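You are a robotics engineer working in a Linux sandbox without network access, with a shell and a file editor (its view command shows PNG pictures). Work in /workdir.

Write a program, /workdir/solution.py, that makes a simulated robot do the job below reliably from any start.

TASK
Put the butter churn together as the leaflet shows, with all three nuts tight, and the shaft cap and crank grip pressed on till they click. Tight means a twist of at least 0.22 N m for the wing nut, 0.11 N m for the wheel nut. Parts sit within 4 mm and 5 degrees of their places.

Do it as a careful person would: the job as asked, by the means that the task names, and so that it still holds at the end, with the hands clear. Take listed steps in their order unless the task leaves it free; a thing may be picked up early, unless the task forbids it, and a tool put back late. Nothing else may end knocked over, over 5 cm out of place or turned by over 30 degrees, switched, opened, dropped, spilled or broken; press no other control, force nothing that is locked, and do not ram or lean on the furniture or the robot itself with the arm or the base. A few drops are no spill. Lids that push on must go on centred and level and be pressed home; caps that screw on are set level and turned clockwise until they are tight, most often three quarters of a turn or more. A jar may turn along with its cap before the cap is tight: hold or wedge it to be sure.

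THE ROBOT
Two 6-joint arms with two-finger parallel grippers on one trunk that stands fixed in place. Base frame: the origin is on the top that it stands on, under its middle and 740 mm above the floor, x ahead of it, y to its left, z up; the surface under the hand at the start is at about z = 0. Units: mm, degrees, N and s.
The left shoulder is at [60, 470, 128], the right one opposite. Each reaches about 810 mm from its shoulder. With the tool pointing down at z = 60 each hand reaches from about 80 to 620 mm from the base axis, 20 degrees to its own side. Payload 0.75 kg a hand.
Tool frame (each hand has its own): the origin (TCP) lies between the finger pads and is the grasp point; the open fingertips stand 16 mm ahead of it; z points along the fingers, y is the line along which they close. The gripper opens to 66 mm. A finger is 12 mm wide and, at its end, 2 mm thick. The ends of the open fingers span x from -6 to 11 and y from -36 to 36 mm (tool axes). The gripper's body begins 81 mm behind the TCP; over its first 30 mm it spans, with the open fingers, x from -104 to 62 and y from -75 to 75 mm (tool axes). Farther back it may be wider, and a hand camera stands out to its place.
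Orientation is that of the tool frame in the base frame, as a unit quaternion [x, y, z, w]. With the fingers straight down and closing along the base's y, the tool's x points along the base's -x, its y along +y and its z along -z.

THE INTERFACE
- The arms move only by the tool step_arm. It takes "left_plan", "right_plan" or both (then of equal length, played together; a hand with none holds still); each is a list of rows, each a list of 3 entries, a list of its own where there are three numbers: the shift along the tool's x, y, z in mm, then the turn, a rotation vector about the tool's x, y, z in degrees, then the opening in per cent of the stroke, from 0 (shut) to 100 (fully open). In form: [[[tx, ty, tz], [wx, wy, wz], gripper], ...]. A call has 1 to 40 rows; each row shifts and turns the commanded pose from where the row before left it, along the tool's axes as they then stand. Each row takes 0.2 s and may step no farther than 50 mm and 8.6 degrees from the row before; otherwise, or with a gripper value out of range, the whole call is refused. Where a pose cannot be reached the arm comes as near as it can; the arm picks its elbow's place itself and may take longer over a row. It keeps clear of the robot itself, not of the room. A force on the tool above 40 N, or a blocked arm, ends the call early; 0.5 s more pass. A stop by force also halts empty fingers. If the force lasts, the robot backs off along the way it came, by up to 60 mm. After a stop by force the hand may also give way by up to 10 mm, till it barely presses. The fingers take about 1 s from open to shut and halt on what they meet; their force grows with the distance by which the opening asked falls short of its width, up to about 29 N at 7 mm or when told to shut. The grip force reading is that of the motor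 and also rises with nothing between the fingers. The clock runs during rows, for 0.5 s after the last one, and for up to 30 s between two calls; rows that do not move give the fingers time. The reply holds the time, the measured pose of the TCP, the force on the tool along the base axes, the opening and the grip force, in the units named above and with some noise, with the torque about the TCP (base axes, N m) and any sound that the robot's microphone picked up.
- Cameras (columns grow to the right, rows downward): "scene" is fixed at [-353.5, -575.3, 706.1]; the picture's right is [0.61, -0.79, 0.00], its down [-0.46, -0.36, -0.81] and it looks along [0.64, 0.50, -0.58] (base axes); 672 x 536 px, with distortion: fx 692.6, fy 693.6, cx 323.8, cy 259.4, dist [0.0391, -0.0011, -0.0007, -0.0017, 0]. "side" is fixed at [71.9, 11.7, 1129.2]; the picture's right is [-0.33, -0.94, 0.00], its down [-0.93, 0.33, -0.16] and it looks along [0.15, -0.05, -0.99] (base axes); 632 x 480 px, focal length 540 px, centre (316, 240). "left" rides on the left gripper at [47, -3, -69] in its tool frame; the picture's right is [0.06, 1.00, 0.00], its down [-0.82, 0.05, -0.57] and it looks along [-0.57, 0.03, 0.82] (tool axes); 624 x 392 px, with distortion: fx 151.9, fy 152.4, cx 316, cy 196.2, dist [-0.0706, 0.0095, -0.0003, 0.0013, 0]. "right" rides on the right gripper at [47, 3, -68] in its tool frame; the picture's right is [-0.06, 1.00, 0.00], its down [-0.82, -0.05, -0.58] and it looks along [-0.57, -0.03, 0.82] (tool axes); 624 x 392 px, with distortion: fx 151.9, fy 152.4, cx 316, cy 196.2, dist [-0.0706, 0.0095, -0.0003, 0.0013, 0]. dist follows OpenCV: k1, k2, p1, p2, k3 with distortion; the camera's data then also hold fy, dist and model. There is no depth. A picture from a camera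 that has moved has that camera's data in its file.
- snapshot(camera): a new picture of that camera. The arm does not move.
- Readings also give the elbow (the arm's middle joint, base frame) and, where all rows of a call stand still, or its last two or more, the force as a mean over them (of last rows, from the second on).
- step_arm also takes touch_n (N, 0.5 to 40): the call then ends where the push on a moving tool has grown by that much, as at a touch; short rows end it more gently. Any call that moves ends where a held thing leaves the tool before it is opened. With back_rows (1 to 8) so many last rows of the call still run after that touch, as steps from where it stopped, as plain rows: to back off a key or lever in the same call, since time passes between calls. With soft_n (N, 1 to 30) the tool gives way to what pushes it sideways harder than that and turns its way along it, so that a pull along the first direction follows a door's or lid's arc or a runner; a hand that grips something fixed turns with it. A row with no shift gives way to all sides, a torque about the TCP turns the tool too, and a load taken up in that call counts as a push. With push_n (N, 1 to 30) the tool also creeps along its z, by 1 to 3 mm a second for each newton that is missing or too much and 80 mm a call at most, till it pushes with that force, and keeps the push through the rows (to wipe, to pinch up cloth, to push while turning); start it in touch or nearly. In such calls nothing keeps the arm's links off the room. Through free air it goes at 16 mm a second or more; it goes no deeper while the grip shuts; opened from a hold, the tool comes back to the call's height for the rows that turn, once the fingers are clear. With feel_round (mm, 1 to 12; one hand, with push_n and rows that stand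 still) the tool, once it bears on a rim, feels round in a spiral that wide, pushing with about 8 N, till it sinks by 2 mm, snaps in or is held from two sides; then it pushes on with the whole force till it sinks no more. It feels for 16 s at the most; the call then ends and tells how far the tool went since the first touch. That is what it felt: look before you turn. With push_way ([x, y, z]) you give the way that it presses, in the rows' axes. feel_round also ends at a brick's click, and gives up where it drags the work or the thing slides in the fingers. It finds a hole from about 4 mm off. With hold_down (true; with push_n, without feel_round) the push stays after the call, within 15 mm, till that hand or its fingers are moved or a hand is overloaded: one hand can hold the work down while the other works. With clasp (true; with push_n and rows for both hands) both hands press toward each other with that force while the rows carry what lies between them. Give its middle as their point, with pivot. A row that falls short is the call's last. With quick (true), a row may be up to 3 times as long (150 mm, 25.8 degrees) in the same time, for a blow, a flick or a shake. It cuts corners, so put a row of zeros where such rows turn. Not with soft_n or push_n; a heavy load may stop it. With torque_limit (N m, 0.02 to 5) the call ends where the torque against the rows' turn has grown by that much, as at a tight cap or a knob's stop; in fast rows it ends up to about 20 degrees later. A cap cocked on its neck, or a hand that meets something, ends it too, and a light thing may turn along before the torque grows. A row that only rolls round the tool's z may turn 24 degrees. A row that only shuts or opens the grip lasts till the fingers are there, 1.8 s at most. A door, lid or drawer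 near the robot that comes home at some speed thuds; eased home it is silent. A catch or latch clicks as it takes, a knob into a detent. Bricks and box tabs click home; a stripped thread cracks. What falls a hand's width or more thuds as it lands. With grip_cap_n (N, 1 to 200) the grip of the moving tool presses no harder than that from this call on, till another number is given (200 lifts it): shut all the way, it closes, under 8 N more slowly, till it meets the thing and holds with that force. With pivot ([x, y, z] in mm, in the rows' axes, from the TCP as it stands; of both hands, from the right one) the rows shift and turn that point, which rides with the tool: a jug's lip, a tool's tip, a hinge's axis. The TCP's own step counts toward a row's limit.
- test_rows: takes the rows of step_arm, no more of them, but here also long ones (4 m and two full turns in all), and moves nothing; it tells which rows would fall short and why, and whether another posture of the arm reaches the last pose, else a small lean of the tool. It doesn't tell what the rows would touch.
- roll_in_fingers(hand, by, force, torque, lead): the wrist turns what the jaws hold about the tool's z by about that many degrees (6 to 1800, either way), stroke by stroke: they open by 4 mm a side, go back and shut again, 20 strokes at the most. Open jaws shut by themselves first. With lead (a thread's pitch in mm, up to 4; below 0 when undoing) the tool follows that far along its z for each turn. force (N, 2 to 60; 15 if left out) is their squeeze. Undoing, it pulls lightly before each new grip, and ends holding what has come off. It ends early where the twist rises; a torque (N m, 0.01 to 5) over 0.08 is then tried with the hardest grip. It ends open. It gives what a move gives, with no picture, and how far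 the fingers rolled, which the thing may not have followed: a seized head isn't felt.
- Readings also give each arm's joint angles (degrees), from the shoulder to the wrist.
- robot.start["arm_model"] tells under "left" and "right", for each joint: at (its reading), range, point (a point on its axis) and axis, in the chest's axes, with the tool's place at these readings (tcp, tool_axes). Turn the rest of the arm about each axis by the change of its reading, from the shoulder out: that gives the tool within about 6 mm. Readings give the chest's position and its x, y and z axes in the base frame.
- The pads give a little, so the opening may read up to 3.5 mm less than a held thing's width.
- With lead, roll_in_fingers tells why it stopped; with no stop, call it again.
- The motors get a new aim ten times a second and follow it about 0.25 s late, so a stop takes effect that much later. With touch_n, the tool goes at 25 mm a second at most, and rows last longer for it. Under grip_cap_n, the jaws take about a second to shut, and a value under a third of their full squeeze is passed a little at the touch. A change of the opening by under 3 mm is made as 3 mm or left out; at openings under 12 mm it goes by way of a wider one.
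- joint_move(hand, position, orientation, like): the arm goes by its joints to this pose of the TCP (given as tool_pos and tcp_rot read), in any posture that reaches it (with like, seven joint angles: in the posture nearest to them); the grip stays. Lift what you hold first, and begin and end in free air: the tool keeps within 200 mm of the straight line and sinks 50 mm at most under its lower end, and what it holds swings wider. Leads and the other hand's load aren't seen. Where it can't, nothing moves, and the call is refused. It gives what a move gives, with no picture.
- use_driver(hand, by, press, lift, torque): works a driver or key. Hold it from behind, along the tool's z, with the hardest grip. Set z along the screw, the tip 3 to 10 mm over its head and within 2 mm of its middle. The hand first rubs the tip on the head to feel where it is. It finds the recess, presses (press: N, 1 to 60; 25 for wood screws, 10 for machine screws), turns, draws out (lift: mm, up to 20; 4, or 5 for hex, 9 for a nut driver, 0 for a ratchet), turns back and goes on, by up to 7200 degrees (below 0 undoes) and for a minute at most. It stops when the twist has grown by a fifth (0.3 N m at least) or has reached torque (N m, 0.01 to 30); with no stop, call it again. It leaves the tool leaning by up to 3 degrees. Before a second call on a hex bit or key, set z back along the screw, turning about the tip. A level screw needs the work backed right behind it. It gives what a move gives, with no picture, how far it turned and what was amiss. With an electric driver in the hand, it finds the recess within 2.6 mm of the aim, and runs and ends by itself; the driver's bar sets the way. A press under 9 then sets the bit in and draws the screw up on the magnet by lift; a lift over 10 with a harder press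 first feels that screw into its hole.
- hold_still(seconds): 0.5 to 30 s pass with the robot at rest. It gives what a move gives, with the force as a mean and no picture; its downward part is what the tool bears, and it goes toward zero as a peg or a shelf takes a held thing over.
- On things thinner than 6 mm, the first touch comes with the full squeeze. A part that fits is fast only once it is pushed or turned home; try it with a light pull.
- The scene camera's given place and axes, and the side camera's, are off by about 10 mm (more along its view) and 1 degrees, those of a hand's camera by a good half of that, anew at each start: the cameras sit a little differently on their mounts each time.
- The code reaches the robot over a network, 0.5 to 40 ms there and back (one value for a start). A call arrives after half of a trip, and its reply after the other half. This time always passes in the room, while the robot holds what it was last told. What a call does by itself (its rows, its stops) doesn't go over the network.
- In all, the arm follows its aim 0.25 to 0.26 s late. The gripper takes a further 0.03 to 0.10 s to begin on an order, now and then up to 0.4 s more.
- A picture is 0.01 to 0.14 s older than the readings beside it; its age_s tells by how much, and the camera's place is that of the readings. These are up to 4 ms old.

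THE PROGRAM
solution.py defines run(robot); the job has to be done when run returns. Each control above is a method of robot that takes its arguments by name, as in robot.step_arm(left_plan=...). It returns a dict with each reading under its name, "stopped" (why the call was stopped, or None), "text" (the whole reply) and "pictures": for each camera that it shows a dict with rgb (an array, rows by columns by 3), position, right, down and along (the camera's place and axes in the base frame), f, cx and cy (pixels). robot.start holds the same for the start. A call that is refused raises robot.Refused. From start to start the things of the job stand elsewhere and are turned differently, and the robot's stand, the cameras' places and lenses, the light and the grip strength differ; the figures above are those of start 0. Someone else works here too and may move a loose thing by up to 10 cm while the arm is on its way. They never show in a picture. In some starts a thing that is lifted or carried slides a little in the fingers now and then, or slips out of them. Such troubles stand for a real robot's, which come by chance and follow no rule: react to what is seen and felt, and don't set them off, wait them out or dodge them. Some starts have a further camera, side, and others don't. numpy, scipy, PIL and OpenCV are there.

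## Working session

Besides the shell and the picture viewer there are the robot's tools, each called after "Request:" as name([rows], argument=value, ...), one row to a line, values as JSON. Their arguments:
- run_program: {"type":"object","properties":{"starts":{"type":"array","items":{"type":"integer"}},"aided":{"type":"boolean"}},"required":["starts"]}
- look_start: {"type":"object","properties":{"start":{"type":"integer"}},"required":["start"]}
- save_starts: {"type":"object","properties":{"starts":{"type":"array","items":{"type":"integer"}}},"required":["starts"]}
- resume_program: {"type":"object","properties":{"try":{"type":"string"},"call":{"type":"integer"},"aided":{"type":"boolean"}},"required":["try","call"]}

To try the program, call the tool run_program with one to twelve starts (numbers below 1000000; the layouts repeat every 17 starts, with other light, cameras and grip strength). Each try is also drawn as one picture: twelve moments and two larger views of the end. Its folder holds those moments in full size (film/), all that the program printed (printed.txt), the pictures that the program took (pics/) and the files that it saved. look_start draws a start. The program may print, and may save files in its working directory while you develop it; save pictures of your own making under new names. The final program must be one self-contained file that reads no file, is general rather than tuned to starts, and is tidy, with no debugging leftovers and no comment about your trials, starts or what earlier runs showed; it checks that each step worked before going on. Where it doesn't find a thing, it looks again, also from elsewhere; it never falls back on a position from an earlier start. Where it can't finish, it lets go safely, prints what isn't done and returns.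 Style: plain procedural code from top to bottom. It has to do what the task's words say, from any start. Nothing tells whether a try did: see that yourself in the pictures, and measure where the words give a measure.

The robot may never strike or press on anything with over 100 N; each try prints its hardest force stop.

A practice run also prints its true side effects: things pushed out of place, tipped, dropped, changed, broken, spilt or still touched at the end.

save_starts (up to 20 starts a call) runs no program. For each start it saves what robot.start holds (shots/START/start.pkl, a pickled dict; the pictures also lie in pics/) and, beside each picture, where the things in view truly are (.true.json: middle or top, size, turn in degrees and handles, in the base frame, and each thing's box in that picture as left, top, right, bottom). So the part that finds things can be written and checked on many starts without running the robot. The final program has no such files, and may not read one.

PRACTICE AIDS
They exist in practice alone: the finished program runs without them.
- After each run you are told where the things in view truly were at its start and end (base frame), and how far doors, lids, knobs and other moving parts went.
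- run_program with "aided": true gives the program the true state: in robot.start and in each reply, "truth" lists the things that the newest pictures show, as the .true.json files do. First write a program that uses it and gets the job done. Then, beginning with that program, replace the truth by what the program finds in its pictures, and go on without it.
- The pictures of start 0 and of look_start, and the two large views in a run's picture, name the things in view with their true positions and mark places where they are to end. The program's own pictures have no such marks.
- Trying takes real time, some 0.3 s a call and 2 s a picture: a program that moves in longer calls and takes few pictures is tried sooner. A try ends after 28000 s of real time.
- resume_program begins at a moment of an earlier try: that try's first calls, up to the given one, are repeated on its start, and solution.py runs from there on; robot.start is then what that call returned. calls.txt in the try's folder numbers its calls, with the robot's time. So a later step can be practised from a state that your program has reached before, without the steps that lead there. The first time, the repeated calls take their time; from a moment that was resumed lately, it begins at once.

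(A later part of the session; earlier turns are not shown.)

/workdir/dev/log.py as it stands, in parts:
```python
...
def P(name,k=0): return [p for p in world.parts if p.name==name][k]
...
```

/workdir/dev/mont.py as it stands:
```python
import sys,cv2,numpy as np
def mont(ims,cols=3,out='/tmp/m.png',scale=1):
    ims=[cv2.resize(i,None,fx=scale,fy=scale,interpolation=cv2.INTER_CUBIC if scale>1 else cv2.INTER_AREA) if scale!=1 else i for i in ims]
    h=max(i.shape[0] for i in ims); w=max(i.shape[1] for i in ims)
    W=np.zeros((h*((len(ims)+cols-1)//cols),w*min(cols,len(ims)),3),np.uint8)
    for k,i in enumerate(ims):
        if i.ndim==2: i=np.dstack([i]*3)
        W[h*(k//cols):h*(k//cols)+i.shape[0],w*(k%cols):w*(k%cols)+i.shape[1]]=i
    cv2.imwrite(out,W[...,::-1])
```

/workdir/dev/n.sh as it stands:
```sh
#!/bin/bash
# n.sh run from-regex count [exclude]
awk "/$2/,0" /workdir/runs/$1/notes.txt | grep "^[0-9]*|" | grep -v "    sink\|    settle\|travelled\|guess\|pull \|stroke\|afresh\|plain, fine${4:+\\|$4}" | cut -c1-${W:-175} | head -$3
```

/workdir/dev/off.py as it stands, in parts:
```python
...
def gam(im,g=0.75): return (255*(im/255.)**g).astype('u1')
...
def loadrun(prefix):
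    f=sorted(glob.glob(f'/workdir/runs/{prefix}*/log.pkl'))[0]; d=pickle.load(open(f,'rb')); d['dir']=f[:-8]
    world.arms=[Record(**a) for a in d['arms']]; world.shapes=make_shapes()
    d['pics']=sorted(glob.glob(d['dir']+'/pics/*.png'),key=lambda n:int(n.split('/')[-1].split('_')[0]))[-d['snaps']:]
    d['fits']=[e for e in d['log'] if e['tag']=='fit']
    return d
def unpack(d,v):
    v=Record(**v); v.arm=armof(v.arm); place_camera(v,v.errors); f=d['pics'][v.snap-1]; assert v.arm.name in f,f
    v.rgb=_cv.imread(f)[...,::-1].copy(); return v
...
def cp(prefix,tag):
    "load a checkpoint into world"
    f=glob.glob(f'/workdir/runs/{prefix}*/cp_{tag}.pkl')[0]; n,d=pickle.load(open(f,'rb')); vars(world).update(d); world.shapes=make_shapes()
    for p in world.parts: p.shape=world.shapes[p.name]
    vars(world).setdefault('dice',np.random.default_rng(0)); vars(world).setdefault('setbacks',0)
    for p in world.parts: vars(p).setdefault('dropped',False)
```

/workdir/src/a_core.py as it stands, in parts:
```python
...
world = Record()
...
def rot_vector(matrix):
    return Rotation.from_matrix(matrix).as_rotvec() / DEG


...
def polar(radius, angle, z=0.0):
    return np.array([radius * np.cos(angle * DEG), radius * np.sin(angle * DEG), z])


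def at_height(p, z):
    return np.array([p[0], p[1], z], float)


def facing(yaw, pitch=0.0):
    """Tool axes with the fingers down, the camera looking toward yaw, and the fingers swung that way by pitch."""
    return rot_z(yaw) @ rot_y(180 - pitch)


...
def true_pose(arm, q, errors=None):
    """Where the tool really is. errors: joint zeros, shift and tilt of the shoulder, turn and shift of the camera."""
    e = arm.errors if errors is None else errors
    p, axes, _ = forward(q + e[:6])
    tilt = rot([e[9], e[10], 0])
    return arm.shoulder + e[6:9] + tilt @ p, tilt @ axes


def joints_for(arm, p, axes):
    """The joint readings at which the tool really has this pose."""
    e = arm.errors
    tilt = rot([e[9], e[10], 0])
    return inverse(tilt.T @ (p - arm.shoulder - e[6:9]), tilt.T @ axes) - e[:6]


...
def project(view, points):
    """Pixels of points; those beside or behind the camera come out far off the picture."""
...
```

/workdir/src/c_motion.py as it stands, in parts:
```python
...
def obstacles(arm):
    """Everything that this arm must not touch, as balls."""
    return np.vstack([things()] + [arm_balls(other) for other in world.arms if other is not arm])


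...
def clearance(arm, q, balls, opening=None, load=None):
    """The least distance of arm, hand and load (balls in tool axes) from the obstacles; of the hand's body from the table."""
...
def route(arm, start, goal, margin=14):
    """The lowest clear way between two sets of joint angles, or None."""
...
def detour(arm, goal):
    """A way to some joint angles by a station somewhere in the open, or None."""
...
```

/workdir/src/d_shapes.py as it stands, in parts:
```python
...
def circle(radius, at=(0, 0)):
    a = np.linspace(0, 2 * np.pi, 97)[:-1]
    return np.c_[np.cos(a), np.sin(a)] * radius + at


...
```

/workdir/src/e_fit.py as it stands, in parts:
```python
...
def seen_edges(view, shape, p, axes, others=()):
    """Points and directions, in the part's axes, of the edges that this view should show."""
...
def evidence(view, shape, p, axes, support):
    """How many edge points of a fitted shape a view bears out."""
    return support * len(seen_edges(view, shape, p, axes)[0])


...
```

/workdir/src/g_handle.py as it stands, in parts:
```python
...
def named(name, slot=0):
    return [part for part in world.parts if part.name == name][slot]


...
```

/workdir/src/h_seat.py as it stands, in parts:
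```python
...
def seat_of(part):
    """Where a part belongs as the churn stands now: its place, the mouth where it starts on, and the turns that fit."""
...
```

Request:
run_program(starts=[44,45,46,47,48,49,50,51,52,53,54,55], aided=true)

```text
start 44: the program ran to its end; ended at 2019 s after 1130 calls; force stops 1, the hardest at 44 N; side effects: none; picture: runs/044_start44/film.png
truly, at the start (base frame, mm): churn base middle [301.0, 55.0, 74.0], turned -90.0 degrees; churn jar middle [143.0, 214.0, 56.0], turned -127.0 degrees; churn shaft middle [400.0, 230.0, 83.0], turned -90.0 degrees; churn paddle middle [424.0, 323.0, 15.0], turned -173.0 degrees; churn paddle middle [542.0, 481.0, 15.0], turned -96.0 degrees; seal ring middle [238.0, 464.0, 7.0], turned -114.0 degrees; churn lid middle [181.0, -219.0, 28.0], turned 101.0 degrees; small pinion middle [517.0, -230.0, 8.0], turned 139.0 degrees; spacer bush middle [463.0, -183.0, 6.0], turned 35.0 degrees; crank wheel middle [324.0, -475.0, 14.0], turned -88.0 degrees; cork stopper middle [313.0, -153.0, 13.0], turned 122.0 degrees; wing nut middle [473.0, -93.0, 8.0], turned 156.0 degrees; wing nut middle [396.0, 113.0, 8.0], turned 100.0 degrees; shaft cap middle [465.0, 109.0, 8.0], turned -100.0 degrees; wheel nut middle [452.0, -231.0, 11.0], turned -71.0 degrees; crank grip middle [311.0, 269.0, 10.0], turned 43.0 degrees
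truly, at the end (base frame, mm): churn base middle [305.0, 83.0, 74.0], turned -89.0 degrees; churn jar middle [304.0, 83.0, 66.0], turned -150.0 degrees; churn shaft middle [305.0, 83.0, 96.0], turned -116.0 degrees; churn paddle middle [305.0, 83.0, 92.0], turned 154.0 degrees; churn paddle middle [305.0, 84.0, 62.0], turned -116.0 degrees; seal ring middle [305.0, 83.0, 118.0], turned -137.0 degrees; churn lid middle [309.0, 83.0, 152.0], turned -89.0 degrees; small pinion middle [517.0, -230.0, 8.0], turned 139.0 degrees; spacer bush middle [463.0, -183.0, 6.0], turned 35.0 degrees; crank wheel middle [324.0, -475.0, 14.0], turned -88.0 degrees; cork stopper middle [313.0, -153.0, 13.0], turned 122.0 degrees; wing nut middle [306.0, 11.0, 150.0], turned 166.0 degrees; wing nut middle [304.0, 155.0, 155.0], turned 174.0 degrees; shaft cap middle [465.0, 109.0, 8.0], turned -100.0 degrees; wheel nut middle [452.0, -231.0, 11.0], turned -71.0 degrees; crank grip middle [259.0, 331.0, 10.0], turned 32.0 degrees
Trying again: the wing nut is not on its thread
Trying again: the wing nut is not to be found
FAILED 9 the wing nut Missing('the wing nut is not to be found')

start 45: the program ran to its end; ended at 1350 s after 760 calls; force stops 0; side effects: none; picture: runs/044_start45/film.png
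truly, at the start (base frame, mm): churn base middle [410.0, 31.0, 74.0], turned -34.0 degrees; churn jar middle [177.0, 107.0, 56.0], turned -80.0 degrees; churn shaft middle [450.0, 180.0, 83.0], turned -90.0 degrees; churn paddle middle [489.0, 402.0, 15.0], turned -82.0 degrees; churn paddle middle [398.0, 274.0, 15.0], turned 169.0 degrees; seal ring middle [215.0, 397.0, 7.0], turned 111.0 degrees; churn lid middle [402.0, -261.0, 28.0], turned -77.0 degrees; small pinion middle [271.0, -158.0, 8.0], turned -90.0 degrees; spacer bush middle [539.0, -443.0, 6.0], turned 167.0 degrees; crank wheel middle [569.0, -306.0, 14.0], turned -41.0 degrees; cork stopper middle [317.0, 236.0, 13.0], turned -98.0 degrees; wing nut middle [129.0, -219.0, 8.0], turned -56.0 degrees; wing nut middle [663.0, -372.0, 8.0], turned 134.0 degrees; shaft cap middle [522.0, 265.0, 8.0], turned 173.0 degrees; wheel nut middle [502.0, -132.0, 11.0], turned 107.0 degrees; crank grip middle [172.0, -101.0, 10.0], turned -97.0 degrees
truly, at the end (base frame, mm): churn base middle [328.0, 119.0, 74.0], turned -46.0 degrees; churn jar middle [328.0, 118.0, 66.0], turned -68.0 degrees; churn shaft middle [324.0, 118.0, 96.0], turned -105.0 degrees; churn paddle middle [325.0, 118.0, 92.0], turned -105.0 degrees; churn paddle middle [327.0, 118.0, 62.0], turned 165.0 degrees; seal ring middle [293.0, 102.0, 125.0], turned -104.0 degrees; churn lid middle [402.0, -261.0, 28.0], turned -77.0 degrees; small pinion middle [271.0, -158.0, 8.0], turned -90.0 degrees; spacer bush middle [539.0, -443.0, 6.0], turned 167.0 degrees; crank wheel middle [569.0, -306.0, 14.0], turned -41.0 degrees; cork stopper middle [339.0, 359.0, 13.0], turned -78.0 degrees; wing nut middle [129.0, -219.0, 8.0],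 turned -56.0 degrees; wing nut middle [663.0, -372.0, 8.0], turned 134.0 degrees; shaft cap middle [522.0, 265.0, 8.0], turned 173.0 degrees; wheel nut middle [502.0, -132.0, 11.0], turned 107.0 degrees; crank grip middle [172.0, -101.0, 10.0], turned -97.0 degrees
Trying again: the seal does not sit in its place
Trying again: the seal has slipped out of the fingers
Trying again: the seal has slipped out of the fingers
Trying again: the seal does not sit in its place
Trying again: the seal has to be put on anew
Trying again: the fingers have not got hold of the seal
Trying again: the seal has slipped out of the fingers
Trying again: the seal has slipped out of the fingers
Trying again: the seal does not sit in its place
Trying again: the seal cannot be taken
Trying again: the seal cannot be taken
FAILED 6 the seal Trouble('the seal cannot be taken')

start 46: the program ran to its end; ended at 3286 s after 1822 calls; force stops 0; side effects: none; picture: runs/044_start46/film.png
truly, at the start (base frame, mm): churn base middle [438.0, 29.0, 74.0], turned 124.0 degrees; churn jar middle [203.0, 198.0, 56.0], turned -33.0 degrees; churn shaft middle [450.0, 180.0, 83.0], turned -90.0 degrees; churn paddle middle [549.0, 289.0, 15.0], turned -84.0 degrees; churn paddle middle [539.0, 394.0, 15.0], turned -175.0 degrees; seal ring middle [363.0, 471.0, 7.0], turned -87.0 degrees; churn lid middle [332.0, -246.0, 28.0], turned -87.0 degrees; small pinion middle [353.0, -373.0, 8.0], turned 145.0 degrees; spacer bush middle [435.0, -172.0, 6.0], turned -129.0 degrees; crank wheel middle [388.0, -519.0, 14.0], turned 152.0 degrees; cork stopper middle [215.0, -69.0, 13.0], turned -129.0 degrees; wing nut middle [575.0, -306.0, 8.0], turned -89.0 degrees; wing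 nut middle [196.0, -185.0, 8.0], turned -15.0 degrees; shaft cap middle [394.0, 210.0, 8.0], turned -44.0 degrees; wheel nut middle [152.0, -121.0, 11.0], turned -68.0 degrees; crank grip middle [335.0, 203.0, 10.0], turned 64.0 degrees
truly, at the end (base frame, mm): churn base middle [361.0, 129.0, 74.0], turned 131.0 degrees; churn jar middle [361.0, 127.0, 66.0], turned -14.0 degrees; churn shaft middle [361.0, 127.0, 96.0], turned -102.0 degrees; churn paddle middle [361.0, 127.0, 62.0], turned -101.0 degrees; churn paddle middle [362.0, 127.0, 92.0], turned 168.0 degrees; seal ring middle [360.0, 127.0, 118.0], turned -126.0 degrees; churn lid middle [364.0, 130.0, 152.0], turned -49.0 degrees; small pinion middle [361.0, 127.0, 159.0], turned -100.0 degrees; spacer bush middle [400.0, 161.0, 145.0], turned -70.0 degrees; crank wheel middle [400.0, 161.0, 165.0], turned -30.0 degrees; cork stopper middle [337.0, 106.0, 140.0], turned 175.0 degrees; wing nut middle [408.0, 74.0, 149.0], turned 106.0 degrees; wing nut middle [314.0, 183.0, 149.0], turned 19.0 degrees; shaft cap middle [361.0, 127.0, 175.0], turned 95.0 degrees; wheel nut middle [400.0, 161.0, 183.0], turned 84.0 degrees; crank grip middle [425.0, 147.0, 188.0], turned -17.0 degrees
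Trying again: the wheel has slipped out of the fingers
Trying again: the wheel has slipped out of the fingers
Trying again: the grip does not sit in its place
Trying again: the grip does not sit in its place
Trying again: the grip does not sit in its place
Trying again: the grip has to be put on anew
Trying again: the grip does not sit in its place
Trying again: the grip has not clicked
DONE clock 3286 cpu 146 real 2187

start 47: the program ran to its end; ended at 1171 s after 612 calls; force stops 0; side effects: none; picture: runs/044_start47/film.png
truly, at the start (base frame, mm): churn base middle [262.0, 86.0, 74.0], turned -108.0 degrees; churn jar middle [123.0, 294.0, 56.0], turned 60.0 degrees; churn shaft middle [350.0, 230.0, 83.0], turned -90.0 degrees; churn paddle middle [455.0, 370.0, 15.0], turned 50.0 degrees; churn paddle middle [441.0, 535.0, 15.0], turned 35.0 degrees; seal ring middle [255.0, 452.0, 7.0], turned 18.0 degrees; churn lid middle [155.0, -157.0, 28.0], turned 84.0 degrees; small pinion middle [281.0, -101.0, 8.0], turned 41.0 degrees; spacer bush middle [260.0, -192.0, 6.0], turned -12.0 degrees; crank wheel middle [303.0, -359.0, 14.0], turned -14.0 degrees; cork stopper middle [385.0, -231.0, 13.0], turned 122.0 degrees; wing nut middle [352.0, -149.0, 8.0], turned -160.0 degrees; wing nut middle [455.0, -319.0, 8.0], turned -13.0 degrees; shaft cap middle [221.0, 306.0, 8.0], turned -172.0 degrees; wheel nut middle [457.0, -225.0, 11.0], turned 88.0 degrees; crank grip middle [322.0, 305.0, 10.0], turned -149.0 degrees
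truly, at the end (base frame, mm): churn base middle [262.0, 86.0, 74.0], turned -108.0 degrees; churn jar middle [262.0, 86.0, 66.0], turned 73.0 degrees; churn shaft middle [264.0, 89.0, 96.0], turned -109.0 degrees; churn paddle middle [263.0, 88.0, 62.0], turned -19.0 degrees; churn paddle middle [254.0, 67.0, 104.0], turned -33.0 degrees; seal ring middle [255.0, 452.0, 7.0], turned 18.0 degrees; churn lid middle [155.0, -157.0, 28.0], turned 84.0 degrees; small pinion middle [281.0, -101.0, 8.0], turned 41.0 degrees; spacer bush middle [260.0, -192.0, 6.0], turned -12.0 degrees; crank wheel middle [303.0, -359.0, 14.0], turned -14.0 degrees; cork stopper middle [385.0, -231.0, 13.0], turned 122.0 degrees; wing nut middle [352.0, -149.0, 8.0], turned -160.0 degrees; wing nut middle [455.0, -319.0, 8.0], turned -13.0 degrees; shaft cap middle [221.0, 306.0, 8.0], turned -172.0 degrees; wheel nut middle [457.0, -225.0, 11.0], turned 88.0 degrees; crank grip middle [321.0, 306.0, 10.0], turned 145.0 degrees
Trying again: the paddle has slipped out of the fingers
Trying again: the paddle is not to be found
FAILED 5 the paddle Missing('the paddle is not to be found')

start 48: the program ran to its end; ended at 3560 s after 2000 calls; force stops 0; side effects: ch grip is still touched; picture: runs/044_start48/film.png
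truly, at the start (base frame, mm): churn base middle [388.0, -123.0, 74.0], turned 77.0 degrees; churn jar middle [184.0, 31.0, 56.0], turned 101.0 degrees; churn shaft middle [450.0, 180.0, 83.0], turned -90.0 degrees; churn paddle middle [451.0, 314.0, 15.0], turned -127.0 degrees; churn paddle middle [406.0, 477.0, 15.0], turned -60.0 degrees; seal ring middle [288.0, 324.0, 7.0], turned -88.0 degrees; churn lid middle [170.0, -140.0, 28.0], turned 87.0 degrees; small pinion middle [404.0, -283.0, 8.0], turned -175.0 degrees; spacer bush middle [551.0, -458.0, 6.0], turned 71.0 degrees; crank wheel middle [267.0, -315.0, 14.0], turned 139.0 degrees; cork stopper middle [523.0, -143.0, 13.0], turned -77.0 degrees; wing nut middle [604.0, -293.0, 8.0], turned 164.0 degrees; wing nut middle [521.0, -238.0, 8.0], turned -126.0 degrees; shaft cap middle [376.0, 160.0, 8.0], turned -24.0 degrees; wheel nut middle [379.0, -363.0, 11.0], turned -147.0 degrees; crank grip middle [238.0, 145.0, 10.0], turned 58.0 degrees
truly, at the end (base frame, mm): churn base middle [295.0, 103.0, 74.0], turned 119.0 degrees; churn jar middle [295.0, 102.0, 66.0], turned 116.0 degrees; churn shaft middle [295.0, 102.0, 96.0], turned -109.0 degrees; churn paddle middle [294.0, 103.0, 92.0], turned -109.0 degrees; churn paddle middle [295.0, 102.0, 62.0], turned -110.0 degrees; churn lid middle [298.0, 104.0, 152.0], turned -61.0 degrees; small pinion middle [294.0, 102.0, 159.0], turned -11.0 degrees; crank wheel middle [339.0, 127.0, 165.0], turned -34.0 degrees; cork stopper middle [266.0, 86.0, 140.0], turned -43.0 degrees; wing nut middle [260.0, 166.0, 149.0], turned -162.0 degrees; wing nut middle [329.0, 40.0, 149.0], turned -85.0 degrees; shaft cap middle [294.0, 102.0, 175.0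], turned -64.0 degrees; wheel nut middle [340.0, 127.0, 183.0], turned 125.0 degrees; crank grip middle [363.0, 110.0, 220.0], turned 69.0 degrees; leaflet middle [659.0, 10.0, 133.0], turned -90.0 degrees
Trying again: the fingers have not got hold of the grip
Trying again: the cap has slid in the fingers
Trying again: the cap has slid in the fingers
Trying again: the fingers do not get round the lid
Trying again: the fingers have not got hold of the wing nut
Trying again: the grip does not sit in its place
Trying again: the grip does not sit in its place
Trying again: the grip does not sit in its place
Trying again: the grip has to be put on anew
Trying again: the grip does not sit in its place
Trying again: the grip does not sit in its place
Trying again: the grip does not sit in its place
Trying again: the grip has to be put on anew
Trying again: the grip does not sit in its place
Trying again: the grip does not sit in its place
Trying again: the grip does not sit in its place
FAILED 17 the grip Trouble('the grip has to be put on anew')

start 49: the program ran to its end; ended at 2113 s after 1100 calls; force stops 1, the hardest at 40 N; side effects: none; picture: runs/044_start49/film.png
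truly, at the start (base frame, mm): churn base middle [221.0, 96.0, 74.0], turned -166.0 degrees; churn jar middle [137.0, 269.0, 56.0], turned -97.0 degrees; churn shaft middle [400.0, 230.0, 83.0], turned -90.0 degrees; churn paddle middle [544.0, 348.0, 15.0], turned -6.0 degrees; churn paddle middle [445.0, 492.0, 15.0], turned 159.0 degrees; seal ring middle [283.0, 311.0, 7.0], turned -161.0 degrees; churn lid middle [331.0, -162.0, 28.0], turned -3.0 degrees; small pinion middle [376.0, -54.0, 8.0], turned -73.0 degrees; spacer bush middle [444.0, -55.0, 6.0], turned 55.0 degrees; crank wheel middle [364.0, -345.0, 14.0], turned -15.0 degrees; cork stopper middle [444.0, 108.0, 13.0], turned -171.0 degrees; wing nut middle [539.0, -238.0, 8.0], turned -147.0 degrees; wing nut middle [390.0, 15.0, 8.0], turned -23.0 degrees; shaft cap middle [431.0, 295.0, 8.0], turned 100.0 degrees; wheel nut middle [500.0, -388.0, 11.0], turned -70.0 degrees; crank grip middle [138.0, -236.0, 10.0], turned 47.0 degrees
truly, at the end (base frame, mm): churn base middle [229.0, 77.0, 74.0], turned -176.0 degrees; churn jar middle [229.0, 76.0, 66.0], turned -91.0 degrees; churn shaft middle [229.0, 77.0, 96.0], turned -129.0 degrees; churn paddle middle [229.0, 77.0, 92.0], turned -128.0 degrees; churn paddle middle [229.0, 76.0, 62.0], turned 142.0 degrees; seal ring middle [229.0, 76.0, 118.0], turned 173.0 degrees; churn lid middle [229.0, 74.0, 152.0], turned -177.0 degrees; small pinion middle [376.0, -54.0, 8.0], turned -73.0 degrees; spacer bush middle [444.0, -55.0, 6.0], turned 55.0 degrees; crank wheel middle [364.0, -345.0, 14.0], turned -15.0 degrees; cork stopper middle [444.0, 108.0, 13.0], turned -171.0 degrees; wing nut middle [301.0, 82.0, 156.0], turned 142.0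 degrees; wing nut middle [158.0, 72.0, 150.0], turned 23.0 degrees; shaft cap middle [431.0, 295.0, 8.0], turned 100.0 degrees; wheel nut middle [500.0, -388.0, 11.0], turned -70.0 degrees; crank grip middle [138.0, -236.0, 10.0], turned 47.0 degrees
Trying again: the jar is not where it was
Trying again: the lid has slipped out of the fingers
Trying again: the wing nut has slid in the fingers
Trying again: the wing nut is not on its thread
Trying again: the wing nut is not to be found
FAILED 9 the wing nut Missing('the wing nut is not to be found')

start 50: the program ran to its end; ended at 3114 s after 1685 calls; force stops 0; side effects: none; picture: runs/044_start50/film.png
truly, at the start (base frame, mm): churn base middle [360.0, -46.0, 74.0], turned -101.0 degrees; churn jar middle [157.0, 115.0, 56.0], turned -47.0 degrees; churn shaft middle [400.0, 130.0, 83.0], turned -90.0 degrees; churn paddle middle [484.0, 260.0, 15.0], turned -160.0 degrees; churn paddle middle [634.0, 282.0, 15.0], turned -117.0 degrees; seal ring middle [343.0, 438.0, 7.0], turned -66.0 degrees; churn lid middle [295.0, -262.0, 28.0], turned -92.0 degrees; small pinion middle [410.0, -204.0, 8.0], turned -165.0 degrees; spacer bush middle [451.0, -260.0, 6.0], turned 79.0 degrees; crank wheel middle [353.0, -432.0, 14.0], turned -113.0 degrees; cork stopper middle [149.0, -183.0, 13.0], turned 67.0 degrees; wing nut middle [554.0, -367.0, 8.0], turned 130.0 degrees; wing nut middle [403.0, -563.0, 8.0], turned 107.0 degrees; shaft cap middle [257.0, 216.0, 8.0], turned -51.0 degrees; wheel nut middle [145.0, -281.0, 11.0], turned -155.0 degrees; crank grip middle [205.0, -78.0, 10.0], turned -80.0 degrees
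truly, at the end (base frame, mm): churn base middle [322.0, -112.0, 74.0], turned -120.0 degrees; churn jar middle [321.0, -113.0, 66.0], turned -9.0 degrees; churn shaft middle [321.0, -112.0, 96.0], turned -123.0 degrees; churn paddle middle [322.0, -112.0, 62.0], turned -33.0 degrees; churn paddle middle [321.0, -112.0, 92.0], turned 149.0 degrees; seal ring middle [321.0, -112.0, 118.0], turned -48.0 degrees; churn lid middle [325.0, -114.0, 152.0], turned -120.0 degrees; small pinion middle [322.0, -112.0, 159.0], turned -45.0 degrees; spacer bush middle [366.0, -138.0, 145.0], turned 78.0 degrees; crank wheel middle [366.0, -138.0, 165.0], turned 71.0 degrees; cork stopper middle [294.0, -95.0, 140.0], turned -44.0 degrees; wing nut middle [286.0, -175.0, 149.0], turned 89.0 degrees; wing nut middle [358.0, -50.0, 149.0], turned -99.0 degrees; shaft cap middle [322.0, -112.0, 175.0], turned 58.0 degrees; wheel nut middle [366.0, -138.0, 183.0], turned -54.0 degrees; crank grip middle [375.0, -111.0, 188.0], turned -168.0 degrees
Trying again: the paddle is not where it was
Trying again: the fingers have not got hold of the wing nut
Trying again: the fingers have not got hold of the wing nut
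Trying again: the grip has not clicked
Trying again: the grip has not clicked
Trying again: the grip does not sit in its place
Trying again: the grip has to be put on anew
Trying again: the grip has not clicked
DONE clock 3114 cpu 120 real 2039

start 51: the program ran to its end; ended at 1766 s after 1015 calls; force stops 0; side effects: none; picture: runs/044_start51/film.png
truly, at the start (base frame, mm): churn base middle [366.0, 4.0, 74.0], turned -93.0 degrees; churn jar middle [366.0, 247.0, 56.0], turned -88.0 degrees; churn shaft middle [450.0, 180.0, 83.0], turned -90.0 degrees; churn paddle middle [484.0, 286.0, 15.0], turned -94.0 degrees; churn paddle middle [241.0, 400.0, 15.0], turned 36.0 degrees; seal ring middle [211.0, 155.0, 7.0], turned 3.0 degrees; churn lid middle [405.0, -249.0, 28.0], turned -103.0 degrees; small pinion middle [362.0, -447.0, 8.0], turned 126.0 degrees; spacer bush middle [532.0, -290.0, 6.0], turned 29.0 degrees; crank wheel middle [112.0, -107.0, 14.0], turned -29.0 degrees; cork stopper middle [478.0, 54.0, 13.0], turned -3.0 degrees; wing nut middle [475.0, 111.0, 8.0], turned 164.0 degrees; wing nut middle [178.0, -346.0, 8.0], turned 129.0 degrees; shaft cap middle [256.0, -29.0, 8.0], turned -74.0 degrees; wheel nut middle [349.0, -382.0, 11.0], turned 96.0 degrees; crank grip middle [409.0, 146.0, 10.0], turned -95.0 degrees
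truly, at the end (base frame, mm): churn base middle [311.0, 114.0, 74.0], turned -68.0 degrees; churn jar middle [311.0, 113.0, 66.0], turned -119.0 degrees; churn shaft middle [311.0, 114.0, 96.0], turned -102.0 degrees; churn paddle middle [311.0, 114.0, 92.0], turned -11.0 degrees; churn paddle middle [311.0, 113.0, 62.0], turned 79.0 degrees; seal ring middle [310.0, 113.0, 118.0], turned 21.0 degrees; churn lid middle [314.0, 116.0, 152.0], turned -68.0 degrees; small pinion middle [362.0, -447.0, 8.0], turned 126.0 degrees; spacer bush middle [532.0, -290.0, 6.0], turned 29.0 degrees; crank wheel middle [112.0, -107.0, 14.0], turned -29.0 degrees; cork stopper middle [478.0, 54.0, 13.0], turned -3.0 degrees; wing nut middle [448.0, 265.0, 8.0], turned -138.0 degrees; wing nut middle [178.0, -346.0, 8.0], turned 129.0 degrees; shaft cap middle [256.0, -29.0, 8.0], turned -74.0 degrees; wheel nut middle [349.0, -382.0, 11.0], turned 96.0 degrees; crank grip middle [403.0, 172.0, 9.0], turned 134.0 degrees
Trying again: the fingers have not got hold of the wing nut
Trying again: the fingers have not got hold of the wing nut
Trying again: the wing nut cannot be taken
Trying again: the fingers have not got hold of the wing nut
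Trying again: the wing nut cannot be made out
Trying again: the wing nut cannot be made out
Trying again: the fingers have not got hold of the wing nut
Trying again: the fingers do not get round the wing nut
Trying again: the fingers have not got hold of the wing nut
Trying again: the fingers have not got hold of the wing nut
Trying again: the wing nut has slipped out of the fingers
FAILED 8 the wing nut Trouble('the fingers have not got hold of the wing nut')

start 52: the program ran to its end; ended at 718 s after 367 calls; force stops 0; side effects: none; picture: runs/044_start52/film.png
truly, at the start (base frame, mm): churn base middle [322.0, 83.0, 74.0], turned -91.0 degrees; churn jar middle [165.0, 25.0, 56.0], turned 11.0 degrees; churn shaft middle [400.0, 230.0, 83.0], turned -90.0 degrees; churn paddle middle [415.0, 350.0, 15.0], turned -83.0 degrees; churn paddle middle [120.0, 182.0, 15.0], turned 112.0 degrees; seal ring middle [329.0, 479.0, 7.0], turned -18.0 degrees; churn lid middle [215.0, -184.0, 28.0], turned -121.0 degrees; small pinion middle [454.0, 59.0, 8.0], turned 6.0 degrees; spacer bush middle [322.0, -406.0, 6.0], turned -164.0 degrees; crank wheel middle [392.0, -261.0, 14.0], turned -150.0 degrees; cork stopper middle [319.0, 228.0, 13.0], turned 67.0 degrees; wing nut middle [408.0, -129.0, 8.0], turned 61.0 degrees; wing nut middle [503.0, -363.0, 8.0], turned -71.0 degrees; shaft cap middle [437.0, 121.0, 8.0], turned 0.0 degrees; wheel nut middle [490.0, -255.0, 11.0], turned 15.0 degrees; crank grip middle [419.0, -55.0, 10.0], turned 168.0 degrees
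truly, at the end (base frame, mm): churn base middle [322.0, 83.0, 74.0], turned -91.0 degrees; churn jar middle [322.0, 82.0, 66.0], turned 12.0 degrees; churn shaft middle [329.0, 117.0, 105.0], turned -117.0 degrees; churn paddle middle [415.0, 350.0, 15.0], turned -83.0 degrees; churn paddle middle [120.0, 182.0, 15.0], turned 112.0 degrees; seal ring middle [329.0, 479.0, 7.0], turned -18.0 degrees; churn lid middle [215.0, -184.0, 28.0], turned -121.0 degrees; small pinion middle [198.0, 257.0, 8.0], turned 59.0 degrees; spacer bush middle [322.0, -406.0, 6.0], turned -164.0 degrees; crank wheel middle [392.0, -261.0, 14.0], turned -150.0 degrees; cork stopper middle [319.0, 228.0, 13.0], turned 67.0 degrees; wing nut middle [408.0, -129.0, 8.0], turned 61.0 degrees; wing nut middle [503.0, -363.0, 8.0], turned -71.0 degrees; shaft cap middle [437.0, 121.0, 8.0], turned 0.0 degrees; wheel nut middle [490.0, -255.0, 11.0], turned 15.0 degrees; crank grip middle [281.0, 299.0, 10.0], turned 80.0 degrees
Trying again: the shaft does not sit in its place
FAILED 3 the shaft KeyError('shaft')

start 53: the program ran to its end; ended at 1748 s after 892 calls; force stops 0; side effects: none; picture: runs/044_start53/film.png
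truly, at the start (base frame, mm): churn base middle [225.0, -70.0, 74.0], turned -167.0 degrees; churn jar middle [-70.0, -180.0, 56.0], turned -62.0 degrees; churn shaft middle [120.0, 92.0, 83.0], turned -45.0 degrees; churn paddle middle [91.0, 231.0, 15.0], turned 51.0 degrees; churn paddle middle [-38.0, 279.0, 15.0], turned -92.0 degrees; seal ring middle [-180.0, 126.0, 7.0], turned 6.0 degrees; churn lid middle [438.0, -435.0, 28.0], turned 15.0 degrees; small pinion middle [36.0, -258.0, 8.0], turned 24.0 degrees; spacer bush middle [394.0, -252.0, 6.0], turned 136.0 degrees; crank wheel middle [631.0, -143.0, 14.0], turned -21.0 degrees; cork stopper middle [112.0, -263.0, 13.0], turned -159.0 degrees; wing nut middle [272.0, -287.0, 8.0], turned 47.0 degrees; wing nut middle [108.0, -193.0, 8.0], turned 141.0 degrees; shaft cap middle [285.0, -336.0, 8.0], turned 115.0 degrees; wheel nut middle [368.0, -131.0, 11.0], turned -123.0 degrees; crank grip middle [320.0, -213.0, 10.0], turned -151.0 degrees
truly, at the end (base frame, mm): churn base middle [225.0, -70.0, 74.0], turned -167.0 degrees; churn jar middle [149.0, -7.0, 62.0], turned -132.0 degrees; churn shaft middle [125.0, 9.0, 52.0], turned -154.0 degrees; churn paddle middle [117.0, 15.0, 49.0], turned -118.0 degrees; churn paddle middle [150.0, -8.0, 60.0], turned -118.0 degrees; seal ring middle [227.0, -71.0, 40.0], turned 106.0 degrees; churn lid middle [438.0, -435.0, 28.0], turned 15.0 degrees; small pinion middle [36.0, -258.0, 8.0], turned 24.0 degrees; spacer bush middle [394.0, -252.0, 6.0], turned 136.0 degrees; crank wheel middle [631.0, -143.0, 14.0], turned -21.0 degrees; cork stopper middle [112.0, -263.0, 13.0], turned -159.0 degrees; wing nut middle [272.0, -287.0, 8.0], turned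 47.0 degrees; wing nut middle [48.0, -199.0, 8.0], turned -4.0 degrees; shaft cap middle [285.0, -336.0, 8.0], turned 115.0 degrees; wheel nut middle [368.0, -131.0, 11.0], turned -123.0 degrees; crank grip middle [320.0, -213.0, 10.0], turned -151.0 degrees
Trying again: the wing nut has slid in the fingers
Trying again: the fingers have not got hold of the wing nut
Trying again: the seal cannot be brought to its place
Trying again: the seal does not sit in its place
Trying again: the seal is not to be found
FAILED 6 the seal Missing('the seal is not to be found')

start 54: the program ran to its end; ended at 2108 s after 1116 calls; force stops 2, the hardest at 43 N; side effects: none; picture: runs/044_start54/film.png
truly, at the start (base frame, mm): churn base middle [345.0, 8.0, 74.0], turned 163.0 degrees; churn jar middle [234.0, 219.0, 56.0], turned 54.0 degrees; churn shaft middle [450.0, 180.0, 83.0], turned -90.0 degrees; churn paddle middle [385.0, 270.0, 15.0], turned -170.0 degrees; churn paddle middle [687.0, 360.0, 15.0], turned -118.0 degrees; seal ring middle [446.0, 506.0, 7.0], turned -11.0 degrees; churn lid middle [359.0, -189.0, 28.0], turned -87.0 degrees; small pinion middle [395.0, -498.0, 8.0], turned 93.0 degrees; spacer bush middle [610.0, -447.0, 6.0], turned 155.0 degrees; crank wheel middle [183.0, -215.0, 14.0], turned -62.0 degrees; cork stopper middle [314.0, -309.0, 13.0], turned 13.0 degrees; wing nut middle [292.0, -364.0, 8.0], turned 102.0 degrees; wing nut middle [638.0, -345.0, 8.0], turned 174.0 degrees; shaft cap middle [494.0, 277.0, 8.0], turned -179.0 degrees; wheel nut middle [448.0, -333.0, 11.0], turned 69.0 degrees; crank grip middle [145.0, -26.0, 10.0], turned -14.0 degrees
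truly, at the end (base frame, mm): churn base middle [279.0, 86.0, 74.0], turned 137.0 degrees; churn jar middle [278.0, 86.0, 66.0], turned 69.0 degrees; churn shaft middle [279.0, 86.0, 96.0], turned -107.0 degrees; churn paddle middle [278.0, 86.0, 92.0], turned 163.0 degrees; churn paddle middle [278.0, 86.0, 62.0], turned 74.0 degrees; seal ring middle [277.0, 85.0, 118.0], turned -86.0 degrees; churn lid middle [282.0, 89.0, 152.0], turned -43.0 degrees; small pinion middle [395.0, -498.0, 8.0], turned 93.0 degrees; spacer bush middle [610.0, -447.0, 6.0], turned 155.0 degrees; crank wheel middle [183.0, -215.0, 14.0], turned -62.0 degrees; cork stopper middle [314.0, -309.0, 13.0], turned 13.0 degrees; wing nut middle [331.0, 37.0, 150.0], turned 171.0 degrees; wing nut middle [92.0, -53.0, 8.0], turned 90.0 degrees; shaft cap middle [494.0, 277.0, 8.0], turned -179.0 degrees; wheel nut middle [448.0, -333.0, 11.0], turned 69.0 degrees; crank grip middle [78.0, 247.0, 10.0], turned -161.0 degrees
Trying again: the fingers have not got hold of the wing nut
Trying again: the fingers have not got hold of the wing nut
Trying again: the fingers have not got hold of the wing nut
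Trying again: the fingers have not got hold of the wing nut
Trying again: the fingers have not got hold of the wing nut
Trying again: the fingers have not got hold of the wing nut
Trying again: the fingers have not got hold of the wing nut
Trying again: the fingers have not got hold of the wing nut
Trying again: the fingers have not got hold of the wing nut
Trying again: the fingers have not got hold of the wing nut
Trying again: the fingers have not got hold of the wing nut
FAILED 9 the wing nut Trouble('the fingers have not got hold of the wing nut')

start 55: the program ran to its end; ended at 2393 s after 1255 calls; force stops 0; side effects: none; picture: runs/044_start55/film.png
truly, at the start (base frame, mm): churn base middle [274.0, 61.0, 74.0], turned -74.0 degrees; churn jar middle [274.0, 255.0, 56.0], turned 67.0 degrees; churn shaft middle [400.0, 230.0, 83.0], turned -90.0 degrees; churn paddle middle [462.0, 351.0, 15.0], turned -98.0 degrees; churn paddle middle [526.0, 541.0, 15.0], turned -152.0 degrees; seal ring middle [289.0, 564.0, 7.0], turned -7.0 degrees; churn lid middle [181.0, -174.0, 28.0], turned -86.0 degrees; small pinion middle [378.0, -280.0, 8.0], turned 135.0 degrees; spacer bush middle [380.0, -159.0, 6.0], turned 61.0 degrees; crank wheel middle [271.0, -357.0, 14.0], turned 99.0 degrees; cork stopper middle [71.0, 157.0, 13.0], turned -52.0 degrees; wing nut middle [127.0, 53.0, 8.0], turned 42.0 degrees; wing nut middle [450.0, -125.0, 8.0], turned 84.0 degrees; shaft cap middle [317.0, 473.0, 8.0], turned 149.0 degrees; wheel nut middle [425.0, 42.0, 11.0], turned -177.0 degrees; crank grip middle [470.0, 237.0, 10.0], turned 132.0 degrees
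truly, at the end (base frame, mm): churn base middle [272.0, 84.0, 74.0], turned -70.0 degrees; churn jar middle [271.0, 84.0, 66.0], turned 59.0 degrees; churn shaft middle [271.0, 84.0, 96.0], turned -97.0 degrees; churn paddle middle [271.0, 84.0, 62.0], turned 172.0 degrees; churn paddle middle [271.0, 83.0, 92.0], turned 83.0 degrees; seal ring middle [270.0, 83.0, 118.0], turned -90.0 degrees; churn lid middle [275.0, 85.0, 152.0], turned -70.0 degrees; small pinion middle [271.0, 84.0, 159.0], turned -177.0 degrees; crank wheel middle [320.0, 102.0, 165.0], turned -72.0 degrees; cork stopper middle [241.0, 72.0, 140.0], turned 62.0 degrees; wing nut middle [246.0, 152.0, 149.0], turned -164.0 degrees; wing nut middle [297.0, 17.0, 149.0], turned -112.0 degrees; shaft cap middle [271.0, 84.0, 175.0], turned 100.0 degrees; wheel nut middle [320.0, 101.0, 183.0], turned -58.0 degrees; crank grip middle [329.0, 74.0, 188.0], turned -9.0 degrees
DONE clock 2393 cpu 96 real 1715
```

```bash
cd /workdir; W=170 dev/n.sh 044_start53 "===== 6" 45 "closely\|near, far\|stayed\|churn base\|  shaft\|shaft \[\|hover\|shut"; echo; W=170 dev/n.sh 044_start52 "===== 3" 30 "closely\|churn base"
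```

```text
481|140 ===== 6 the seal clock 881 cpu 50
487|142 examine seal 2 [-176.03  128.31    0.  ] [0. 0. 1.] 0.0 0.91 <at(-180,126) z0.0 y6.0 t0>
497|144 at grasp [-0.56 -0.84 -0.51] 0.89
499|145 hold seal [ 1.18  0.62 -0.31] [ 0.32 -0.05  1.31] 0.87
501|146 in place seal 0.37 136 <rel(349,-284) z23.0 y5.0 t1>
501|146 hold seal [0.34 0.04 0.48] [-0.34 -0.02  0.33] 0.89
506|147 in place seal 0.02 138 <rel(4,0) z121.0 y95.0 t14>
506|147 hold seal [-0.19 -0.39 -5.51] [  6.18 -12.1    2.76] 0.86
507|147 TROUBLE the seal cannot be brought to its place
509|148 in place seal 0.11 135 <rel(5,-13) z162.0 y96.0 t11>
509|148 hold seal [-1.23  0.26  3.48] [-2.59 -0.13 -1.85] 0.86
509|148 put back seal [ 20. 200.   0.]
511|149 in place seal 0.13 130 <rel(144,-307) z24.0 y29.0 t4>
511|149 hold seal [-0.65 -0.19  0.04] [-0.16 -0.37 -0.67] 0.89
515|149 set down [-0.98  0.11 -0.99] [ 2.  -1.1  7.6]
519|150 rests [ 18.18 200.12   0.  ] 0.90 <at(14,199) z0.0 y29.0 t0>
532|155 examine seal 2 [ 19.67 200.04   0.  ] [0. 0. 1.] 20.0 -0.06 <at(-61,178) z0.0 y31.0 t0>
549|163 examine seal 2 [-56.18 180.31   0.  ] [0. 0. 1.] 0.0 0.89 <at(-61,178) z0.0 y31.0 t0>
559|165 at grasp [-0.31  0.17  0.3 ] 0.89
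561|166 hold seal [ 0.88  0.32 -0.39] [0.37 0.01 0.94] 0.88
563|167 in place seal 0.94 137 <rel(221,-309) z28.0 y31.0 t0>
566|168 in place seal 0.46 137 <rel(-1,-1) z125.0 y107.0 t1>
566|168 hold seal [-0.23  0.13  0.16] [-0.28 -0.13 -0.1 ] 0.87
568|168 gauge [-0.17  0.12  0.  ] miss [-0.35  0.21  1.49] <rel(-1,-1) z125.0 y107.0 t1>
571|168 entered [-0.68  0.24 -8.06] [  5.4 -13.1   1.8]
576|168 down [-1.04 -1.42 -2.33] [ 4.5 -9.1  3.3]
586|171 seated? seal home [-0.97  0.28 -0.01] 0.06 high [-0.54  0.09  5.75] 0.07 tilt 0.6 <at(227,-71) z-6.0 y106.0 t32>
586|171 TROUBLE the seal does not sit in its place
598|177 seated? seal home [-0.98  0.63  0.38] 0.03 high [-0.3  -0.27  3.68] 0.05 tilt 0.3 <at(227,-71) z-6.0 y106.0 t32>
739|242 TROUBLE the seal is not to be found
752|248 seated? seal home [-0.33  0.61  0.07] 0.02 high [-0.12  1.9   5.86] 0.06 tilt 0.6 <at(227,-71) z-6.0 y106.0 t32>
892|313 TROUBLE the seal is not to be found
892|313 Traceback (most recent call last):

290|107 ===== 3 the shaft clock 561 cpu 41
294|109 examine shaft 2 [400.64 237.29   4.  ] 0.53 <at(400,230) z4.0 y-90.0 t0>
297|110 hover shaft left 0 0.63
307|111 at grasp [-0.32  0.02 -0.05] 0.60
308|111 shut 6.6 7
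309|112 hold shaft [-0.06  0.24  0.01] [-0.13 -0.03  0.3 ] 0.56
311|113 in place shaft 0.24 75 <rel(-149,75) z30.0 y-91.0 t1>
311|113   near, far 71.64 93.85
311|113 hold shaft [-5.69 -0.64  5.03] [-0.06 -4.53 -1.02] 0.56
311|113 stayed? 41.56 93.85
315|114 in place shaft 0.34 49 <rel(3,1) z55.0 y-123.0 t3>
315|114   near, far 93.81 87.9
315|114 hold shaft [ 5.77  2.38 -0.1 ] [-0.8   1.8  -0.59] 0.54
317|114 gauge [0.12 0.46 0.  ] miss [ 0.16 -0.44  0.48] <rel(3,1) z55.0 y-123.0 t3>
327|114 entered [ 0.73 -1.5  -5.19] [ 5.6 -7.3  7. ]
327|114 down [ 0.73 -1.5  19.31] [ 5.6 -7.3  7. ]
337|117 seated? shaft home [ 0.53 -1.17 -0.63] -0.00 high [-0.05  1.28  2.21] 0.02 tilt 1.0 <rel(-34,6) z30.0 y-117.0 t27>
337|117 TROUBLE the shaft does not sit in its place
349|123 seated? shaft home [-0.74 -1.14 -0.26] -0.03 high [-0.06  0.66  3.7 ] 0.03 tilt 8.4 <rel(-34,6) z30.0 y-117.0 t27>
354|125 examine shaft 2 [399.57 238.88   4.  ] -0.03 <rel(-34,6) z30.0 y-117.0 t27>
367|131 Traceback (most recent call last):
```

```bash
cd /workdir; awk '/^566\|/,/^587\|/' runs/044_start53/notes.txt | cut -c1-150 | grep -v "settle" | head -20; sed -n '576,588p' runs/044_start53/calls.txt | cut -c1-260; ls runs/044_start53/film
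```

```text
566|168 in place seal 0.46 137 <rel(-1,-1) z125.0 y107.0 t1>
566|168   near, far 122.17 121.24
566|168 hold seal [-0.23  0.13  0.16] [-0.28 -0.13 -0.1 ] 0.87
568|168 gauge [-0.17  0.12  0.  ] miss [-0.35  0.21  1.49] <rel(-1,-1) z125.0 y107.0 t1>
569|168     sink 5.0 2.22 [254.26 -28.91 143.38] [  5.1 -10.8   3. ]
570|168     sink 5.0 0.7 [253.96 -28.61 136.86] [  5.7 -11.2   1.6]
571|168     sink 3.19 -1.42 [253.77 -28.21 131.54] [  5.4 -13.1   1.8]
571|168 entered [-0.68  0.24 -8.06] [  5.4 -13.1   1.8]
572|168     sink 5.0 1.02 [253.56 -28.82 128.98] [  6.3 -13.3   2.9]
573|168     sink 3.37 4.23 [253.36 -29.12 128.81] [  5.  -12.1   5. ]
574|168     sink 3.21 6.07 [253.26 -29.42 127.44] [  5.9 -12.7   6.4]
575|168     sink 1.84 7.01 [253.27 -29.22 126.54] [  4.8 -10.1   3.7]
576|168     sink 0.94 7.06 [253.27 -29.52 125.65] [ 4.5 -9.1  3.3]
576|168 down [-1.04 -1.42 -2.33] [ 4.5 -9.1  3.3]
586|171 churn base 3 [-0.11  0.14  0.  ] 0.33 0.55
586|171 shaft [ 1.86  0.94 17.  ] [-0.01  0.02  1.  ] 22.49 0.03 <rel(80,-99) z20.0 y-154.0 t105>
586|171 seated? seal home [-0.97  0.28 -0.01] 0.06 high [-0.54  0.09  5.75] 0.07 tilt 0.6 <at(227,-71) z-6.0 y106.0 t32>
586|171 TROUBLE the seal does not sit in its place
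592|174 churn base 3 [ 0.14 -0.56  0.  ] -0.03 0.51
592|174 shaft [ 1.82  1.34 17.  ] [-0.01  0.04  1.  ] 22.55 0.01 <rel(80,-99) z20.0 y-154.0 t105>
576 1073.0 s step_arm
577 1073.8 s step_arm
578 1075.8 s step_arm
579 1077.7 s step_arm
580 1083.8 s step_arm
581 1087.9 s step_arm
582 1087.9 s snapshot
583 1092.9 s step_arm
584 1092.9 s snapshot
585 1100.0 s step_arm
586 1100.1 s snapshot
587 1103.0 s step_arm
588 1103.0 s snapshot
00_0s.png
01_40s.png
02_102s.png
03_183s.png
04_274s.png
05_388s.png
06_607s.png
07_836s.png
08_1033s.png
09_1211s.png
10_1496s.png
11_1748s.png
```

```bash
cd /workdir; python3 - <<'EOF'
exec(open('/workdir/dev/off.py').read())
d=loadrun('044_start53')
ims=[]
for k in (168,169):
    f=d['pics'][k-1]; print(f); ims.append(gam(cv2.imread(f)[...,::-1]))
cv2.imwrite('/tmp/m.png',np.hstack(ims)[...,::-1])
e=[e for e in d['fits'] if e['call']==566][-1]; v=unpack(d,e['views'][-1]); print(v.p,v.axes,v.q)
cp('044_start53','s6'); L,R=world.arms; print(L.p,R.p)
seal=named('seal'); seal.p=seat_of(seal).p
L.q=joints_for(L,np.array([253.3,-29.5,125.6+37]),v.axes); L.p,L.axes=true_pose(L,L.q); L.grip=27.6; print(L.p,L.q)
R.q=joints_for(R,at_height(R.shoulder+polar(250,0),260),facing(0)); R.p,R.axes=true_pose(R,R.q)
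goal=joints_for(L,at_height(L.shoulder+polar(250,0),260),facing(0)); balls=obstacles(L)
r=route(L,L.q,goal) or route(L,L.q,goal,7) or detour(L,goal)
for q in r[:8]: print(true_pose(L,q)[0],q,round(clearance(L,q,balls)))
EOF
```

```text
/workdir/runs/044_start53/pics/616_left.png
/workdir/runs/044_start53/pics/633_right.png
[255.03 -28.55 145.08] [[-0.88  0.48 -0.  ]
 [ 0.48  0.88  0.01]
 [ 0.01  0.01 -1.  ]] [-68.25  40.75 -46.41   0.08  98.36 -39.87]
[308.63 468.45 260.63] [304.48 -83.69 172.48]
[253.3 -29.5 162.6] [-68.46  41.75 -51.6    0.08 102.55 -40.06]
[251.47 -24.76 179.69] [-68.46  41.06 -53.66   0.08 105.31 -40.05] 25
[249.39 -19.36 196.6 ] [-68.46  40.36 -55.72   0.08 108.06 -40.04] 34
[246.12 -10.87 213.75] [-68.46  38.49 -55.73   0.09 109.94 -40.03] 46
[242.65  -1.87 230.6 ] [-68.46  36.62 -55.74   0.09 111.82 -40.02] 62
[238.83   8.05 247.79] [-68.46  34.68 -55.75   0.09 113.77 -40.02] 80
[234.8   18.51 264.6 ] [-68.46  32.73 -55.76   0.1  115.73 -40.01] 94
[230.35  30.05 281.83] [-68.46  30.69 -55.77   0.1  117.78 -40.  ] 98
[225.68  42.16 298.6 ] [-68.46  28.65 -55.77   0.1  119.83 -39.99] 103
```

View /tmp/m.png

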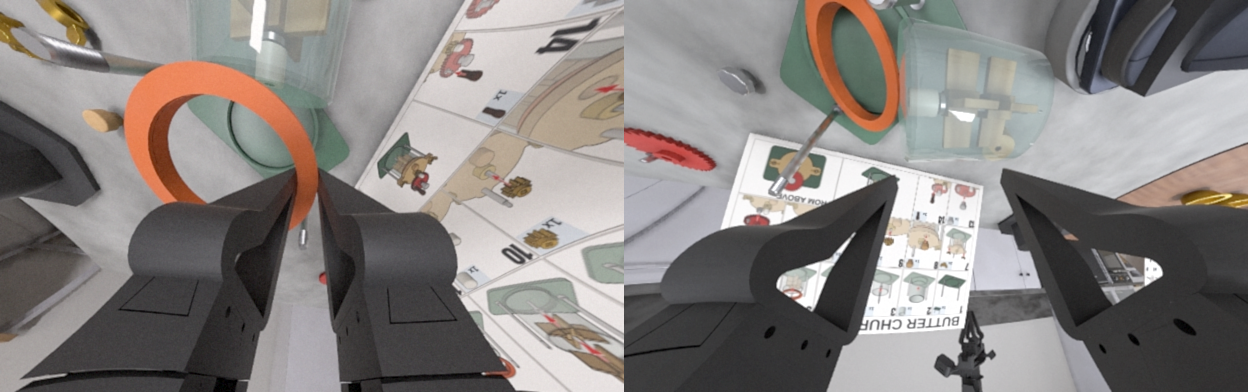

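```bash
cd /workdir; python3 - <<'EOF'
exec(open('/workdir/dev/off.py').read())
d=loadrun('044_start52'); ims=[]
for k,e in enumerate(d['fits']):
    if e['name']=='shaft' and e['call'] in (309,311,315) and max(e['spread'][3:])<=10:
        v=unpack(d,e['views'][0]); p,A,s=e['out']; print(k,e['call'],e['spread'],(p-v.p)@v.axes,rot_vector(v.axes.T@A@np.eye(3)) if 0 else v.axes.T@A[:,2],'%.2f'%s,round(evidence(v,world.shapes['shaft'],p,A,s)))
        if len(ims)<4 and (e['spread'][2]<2 or k==ks+2):
            ks=k if e['spread'][2]<2 else ks
            im=gam(v.rgb).copy(); P,_=seen_edges(v,world.shapes['shaft'],p,A); u=project(v,P@A.T+p)
            c=cv2.resize(im[110:330,270:370],None,fx=3.2,fy=3.2,interpolation=cv2.INTER_CUBIC)
            for x,y in (u-[270,110]+.5)*3.2: cv2.circle(c,(int(x),int(y)),1,(255,0,0),-1)
            cv2.putText(c,str(k),(3,15),0,.6,(255,255,0)); ims.append(c)
cv2.imwrite('/tmp/m.png',np.hstack(ims)[...,::-1])
EOF
```

```text
108 309 [0.7 1.  0.3 0.7 0.3 3. ] [  3.87   0.09 125.65] [-0. -0. -1.] 0.56 82
109 311 [1.5 1.5 1.  1.  1.  3. ] [  1.06  -0.41 125.65] [ 0.02 -0.   -1.  ] 0.50 72
110 311 [ 3.   1.5 10.4  3.   6.   6. ] [-49.68  -0.02 120.9 ] [ 0.45 -0.   -0.89] 0.28 12
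111 311 [ 3.   1.5 10.4  3.   6.   6. ] [ -1.83  -0.55 130.68] [ 0.08 -0.01 -1.  ] 0.56 94
112 311 [ 3.   1.5 10.4  3.   6.   6. ] [  0.62  -0.56 125.08] [ 0.03  0.   -1.  ] 0.52 75
113 311 [ 3.   1.5 10.4  3.   6.   6. ] [  1.43  -0.68 124.44] [ 0.01  0.   -1.  ] 0.50 68
114 311 [ 3.   1.5 10.4  3.   6.   6. ] [ 24.95   3.49 119.79] [-0.18 -0.03 -0.98] 0.16 23
116 311 [1, 1, 0, 0, 0, 0] [  0.65  -0.67 151.59] [ 0.01  0.   -1.  ] 0.23 42
117 315 [1.5 1.5 1.  1.  1.  3. ] [  3.94   1.83 130.58] [ 0.05 -0.02 -1.  ] 0.54 94
118 315 [ 3.   1.5 10.4  3.   6.   6. ] [-28.03  -5.37 132.42] [ 0.28  0.05 -0.96] 0.28 45
119 315 [ 3.   1.5 10.4  3.   6.   6. ] [-12.98   0.9  143.15] [ 0.19 -0.01 -0.98] 0.47 106
120 315 [ 3.   1.5 10.4  3.   6.   6. ] [  3.48   1.9  134.75] [ 0.05 -0.02 -1.  ] 0.50 92
121 315 [ 3.   1.5 10.4  3.   6.   6. ] [  4.49   2.04 131.02] [ 0.03 -0.02 -1.  ] 0.52 88
122 315 [ 3.   1.5 10.4  3.   6.   6. ] [ 35.12 -15.15 111.78] [-0.2   0.09 -0.98] 0.22 37
```

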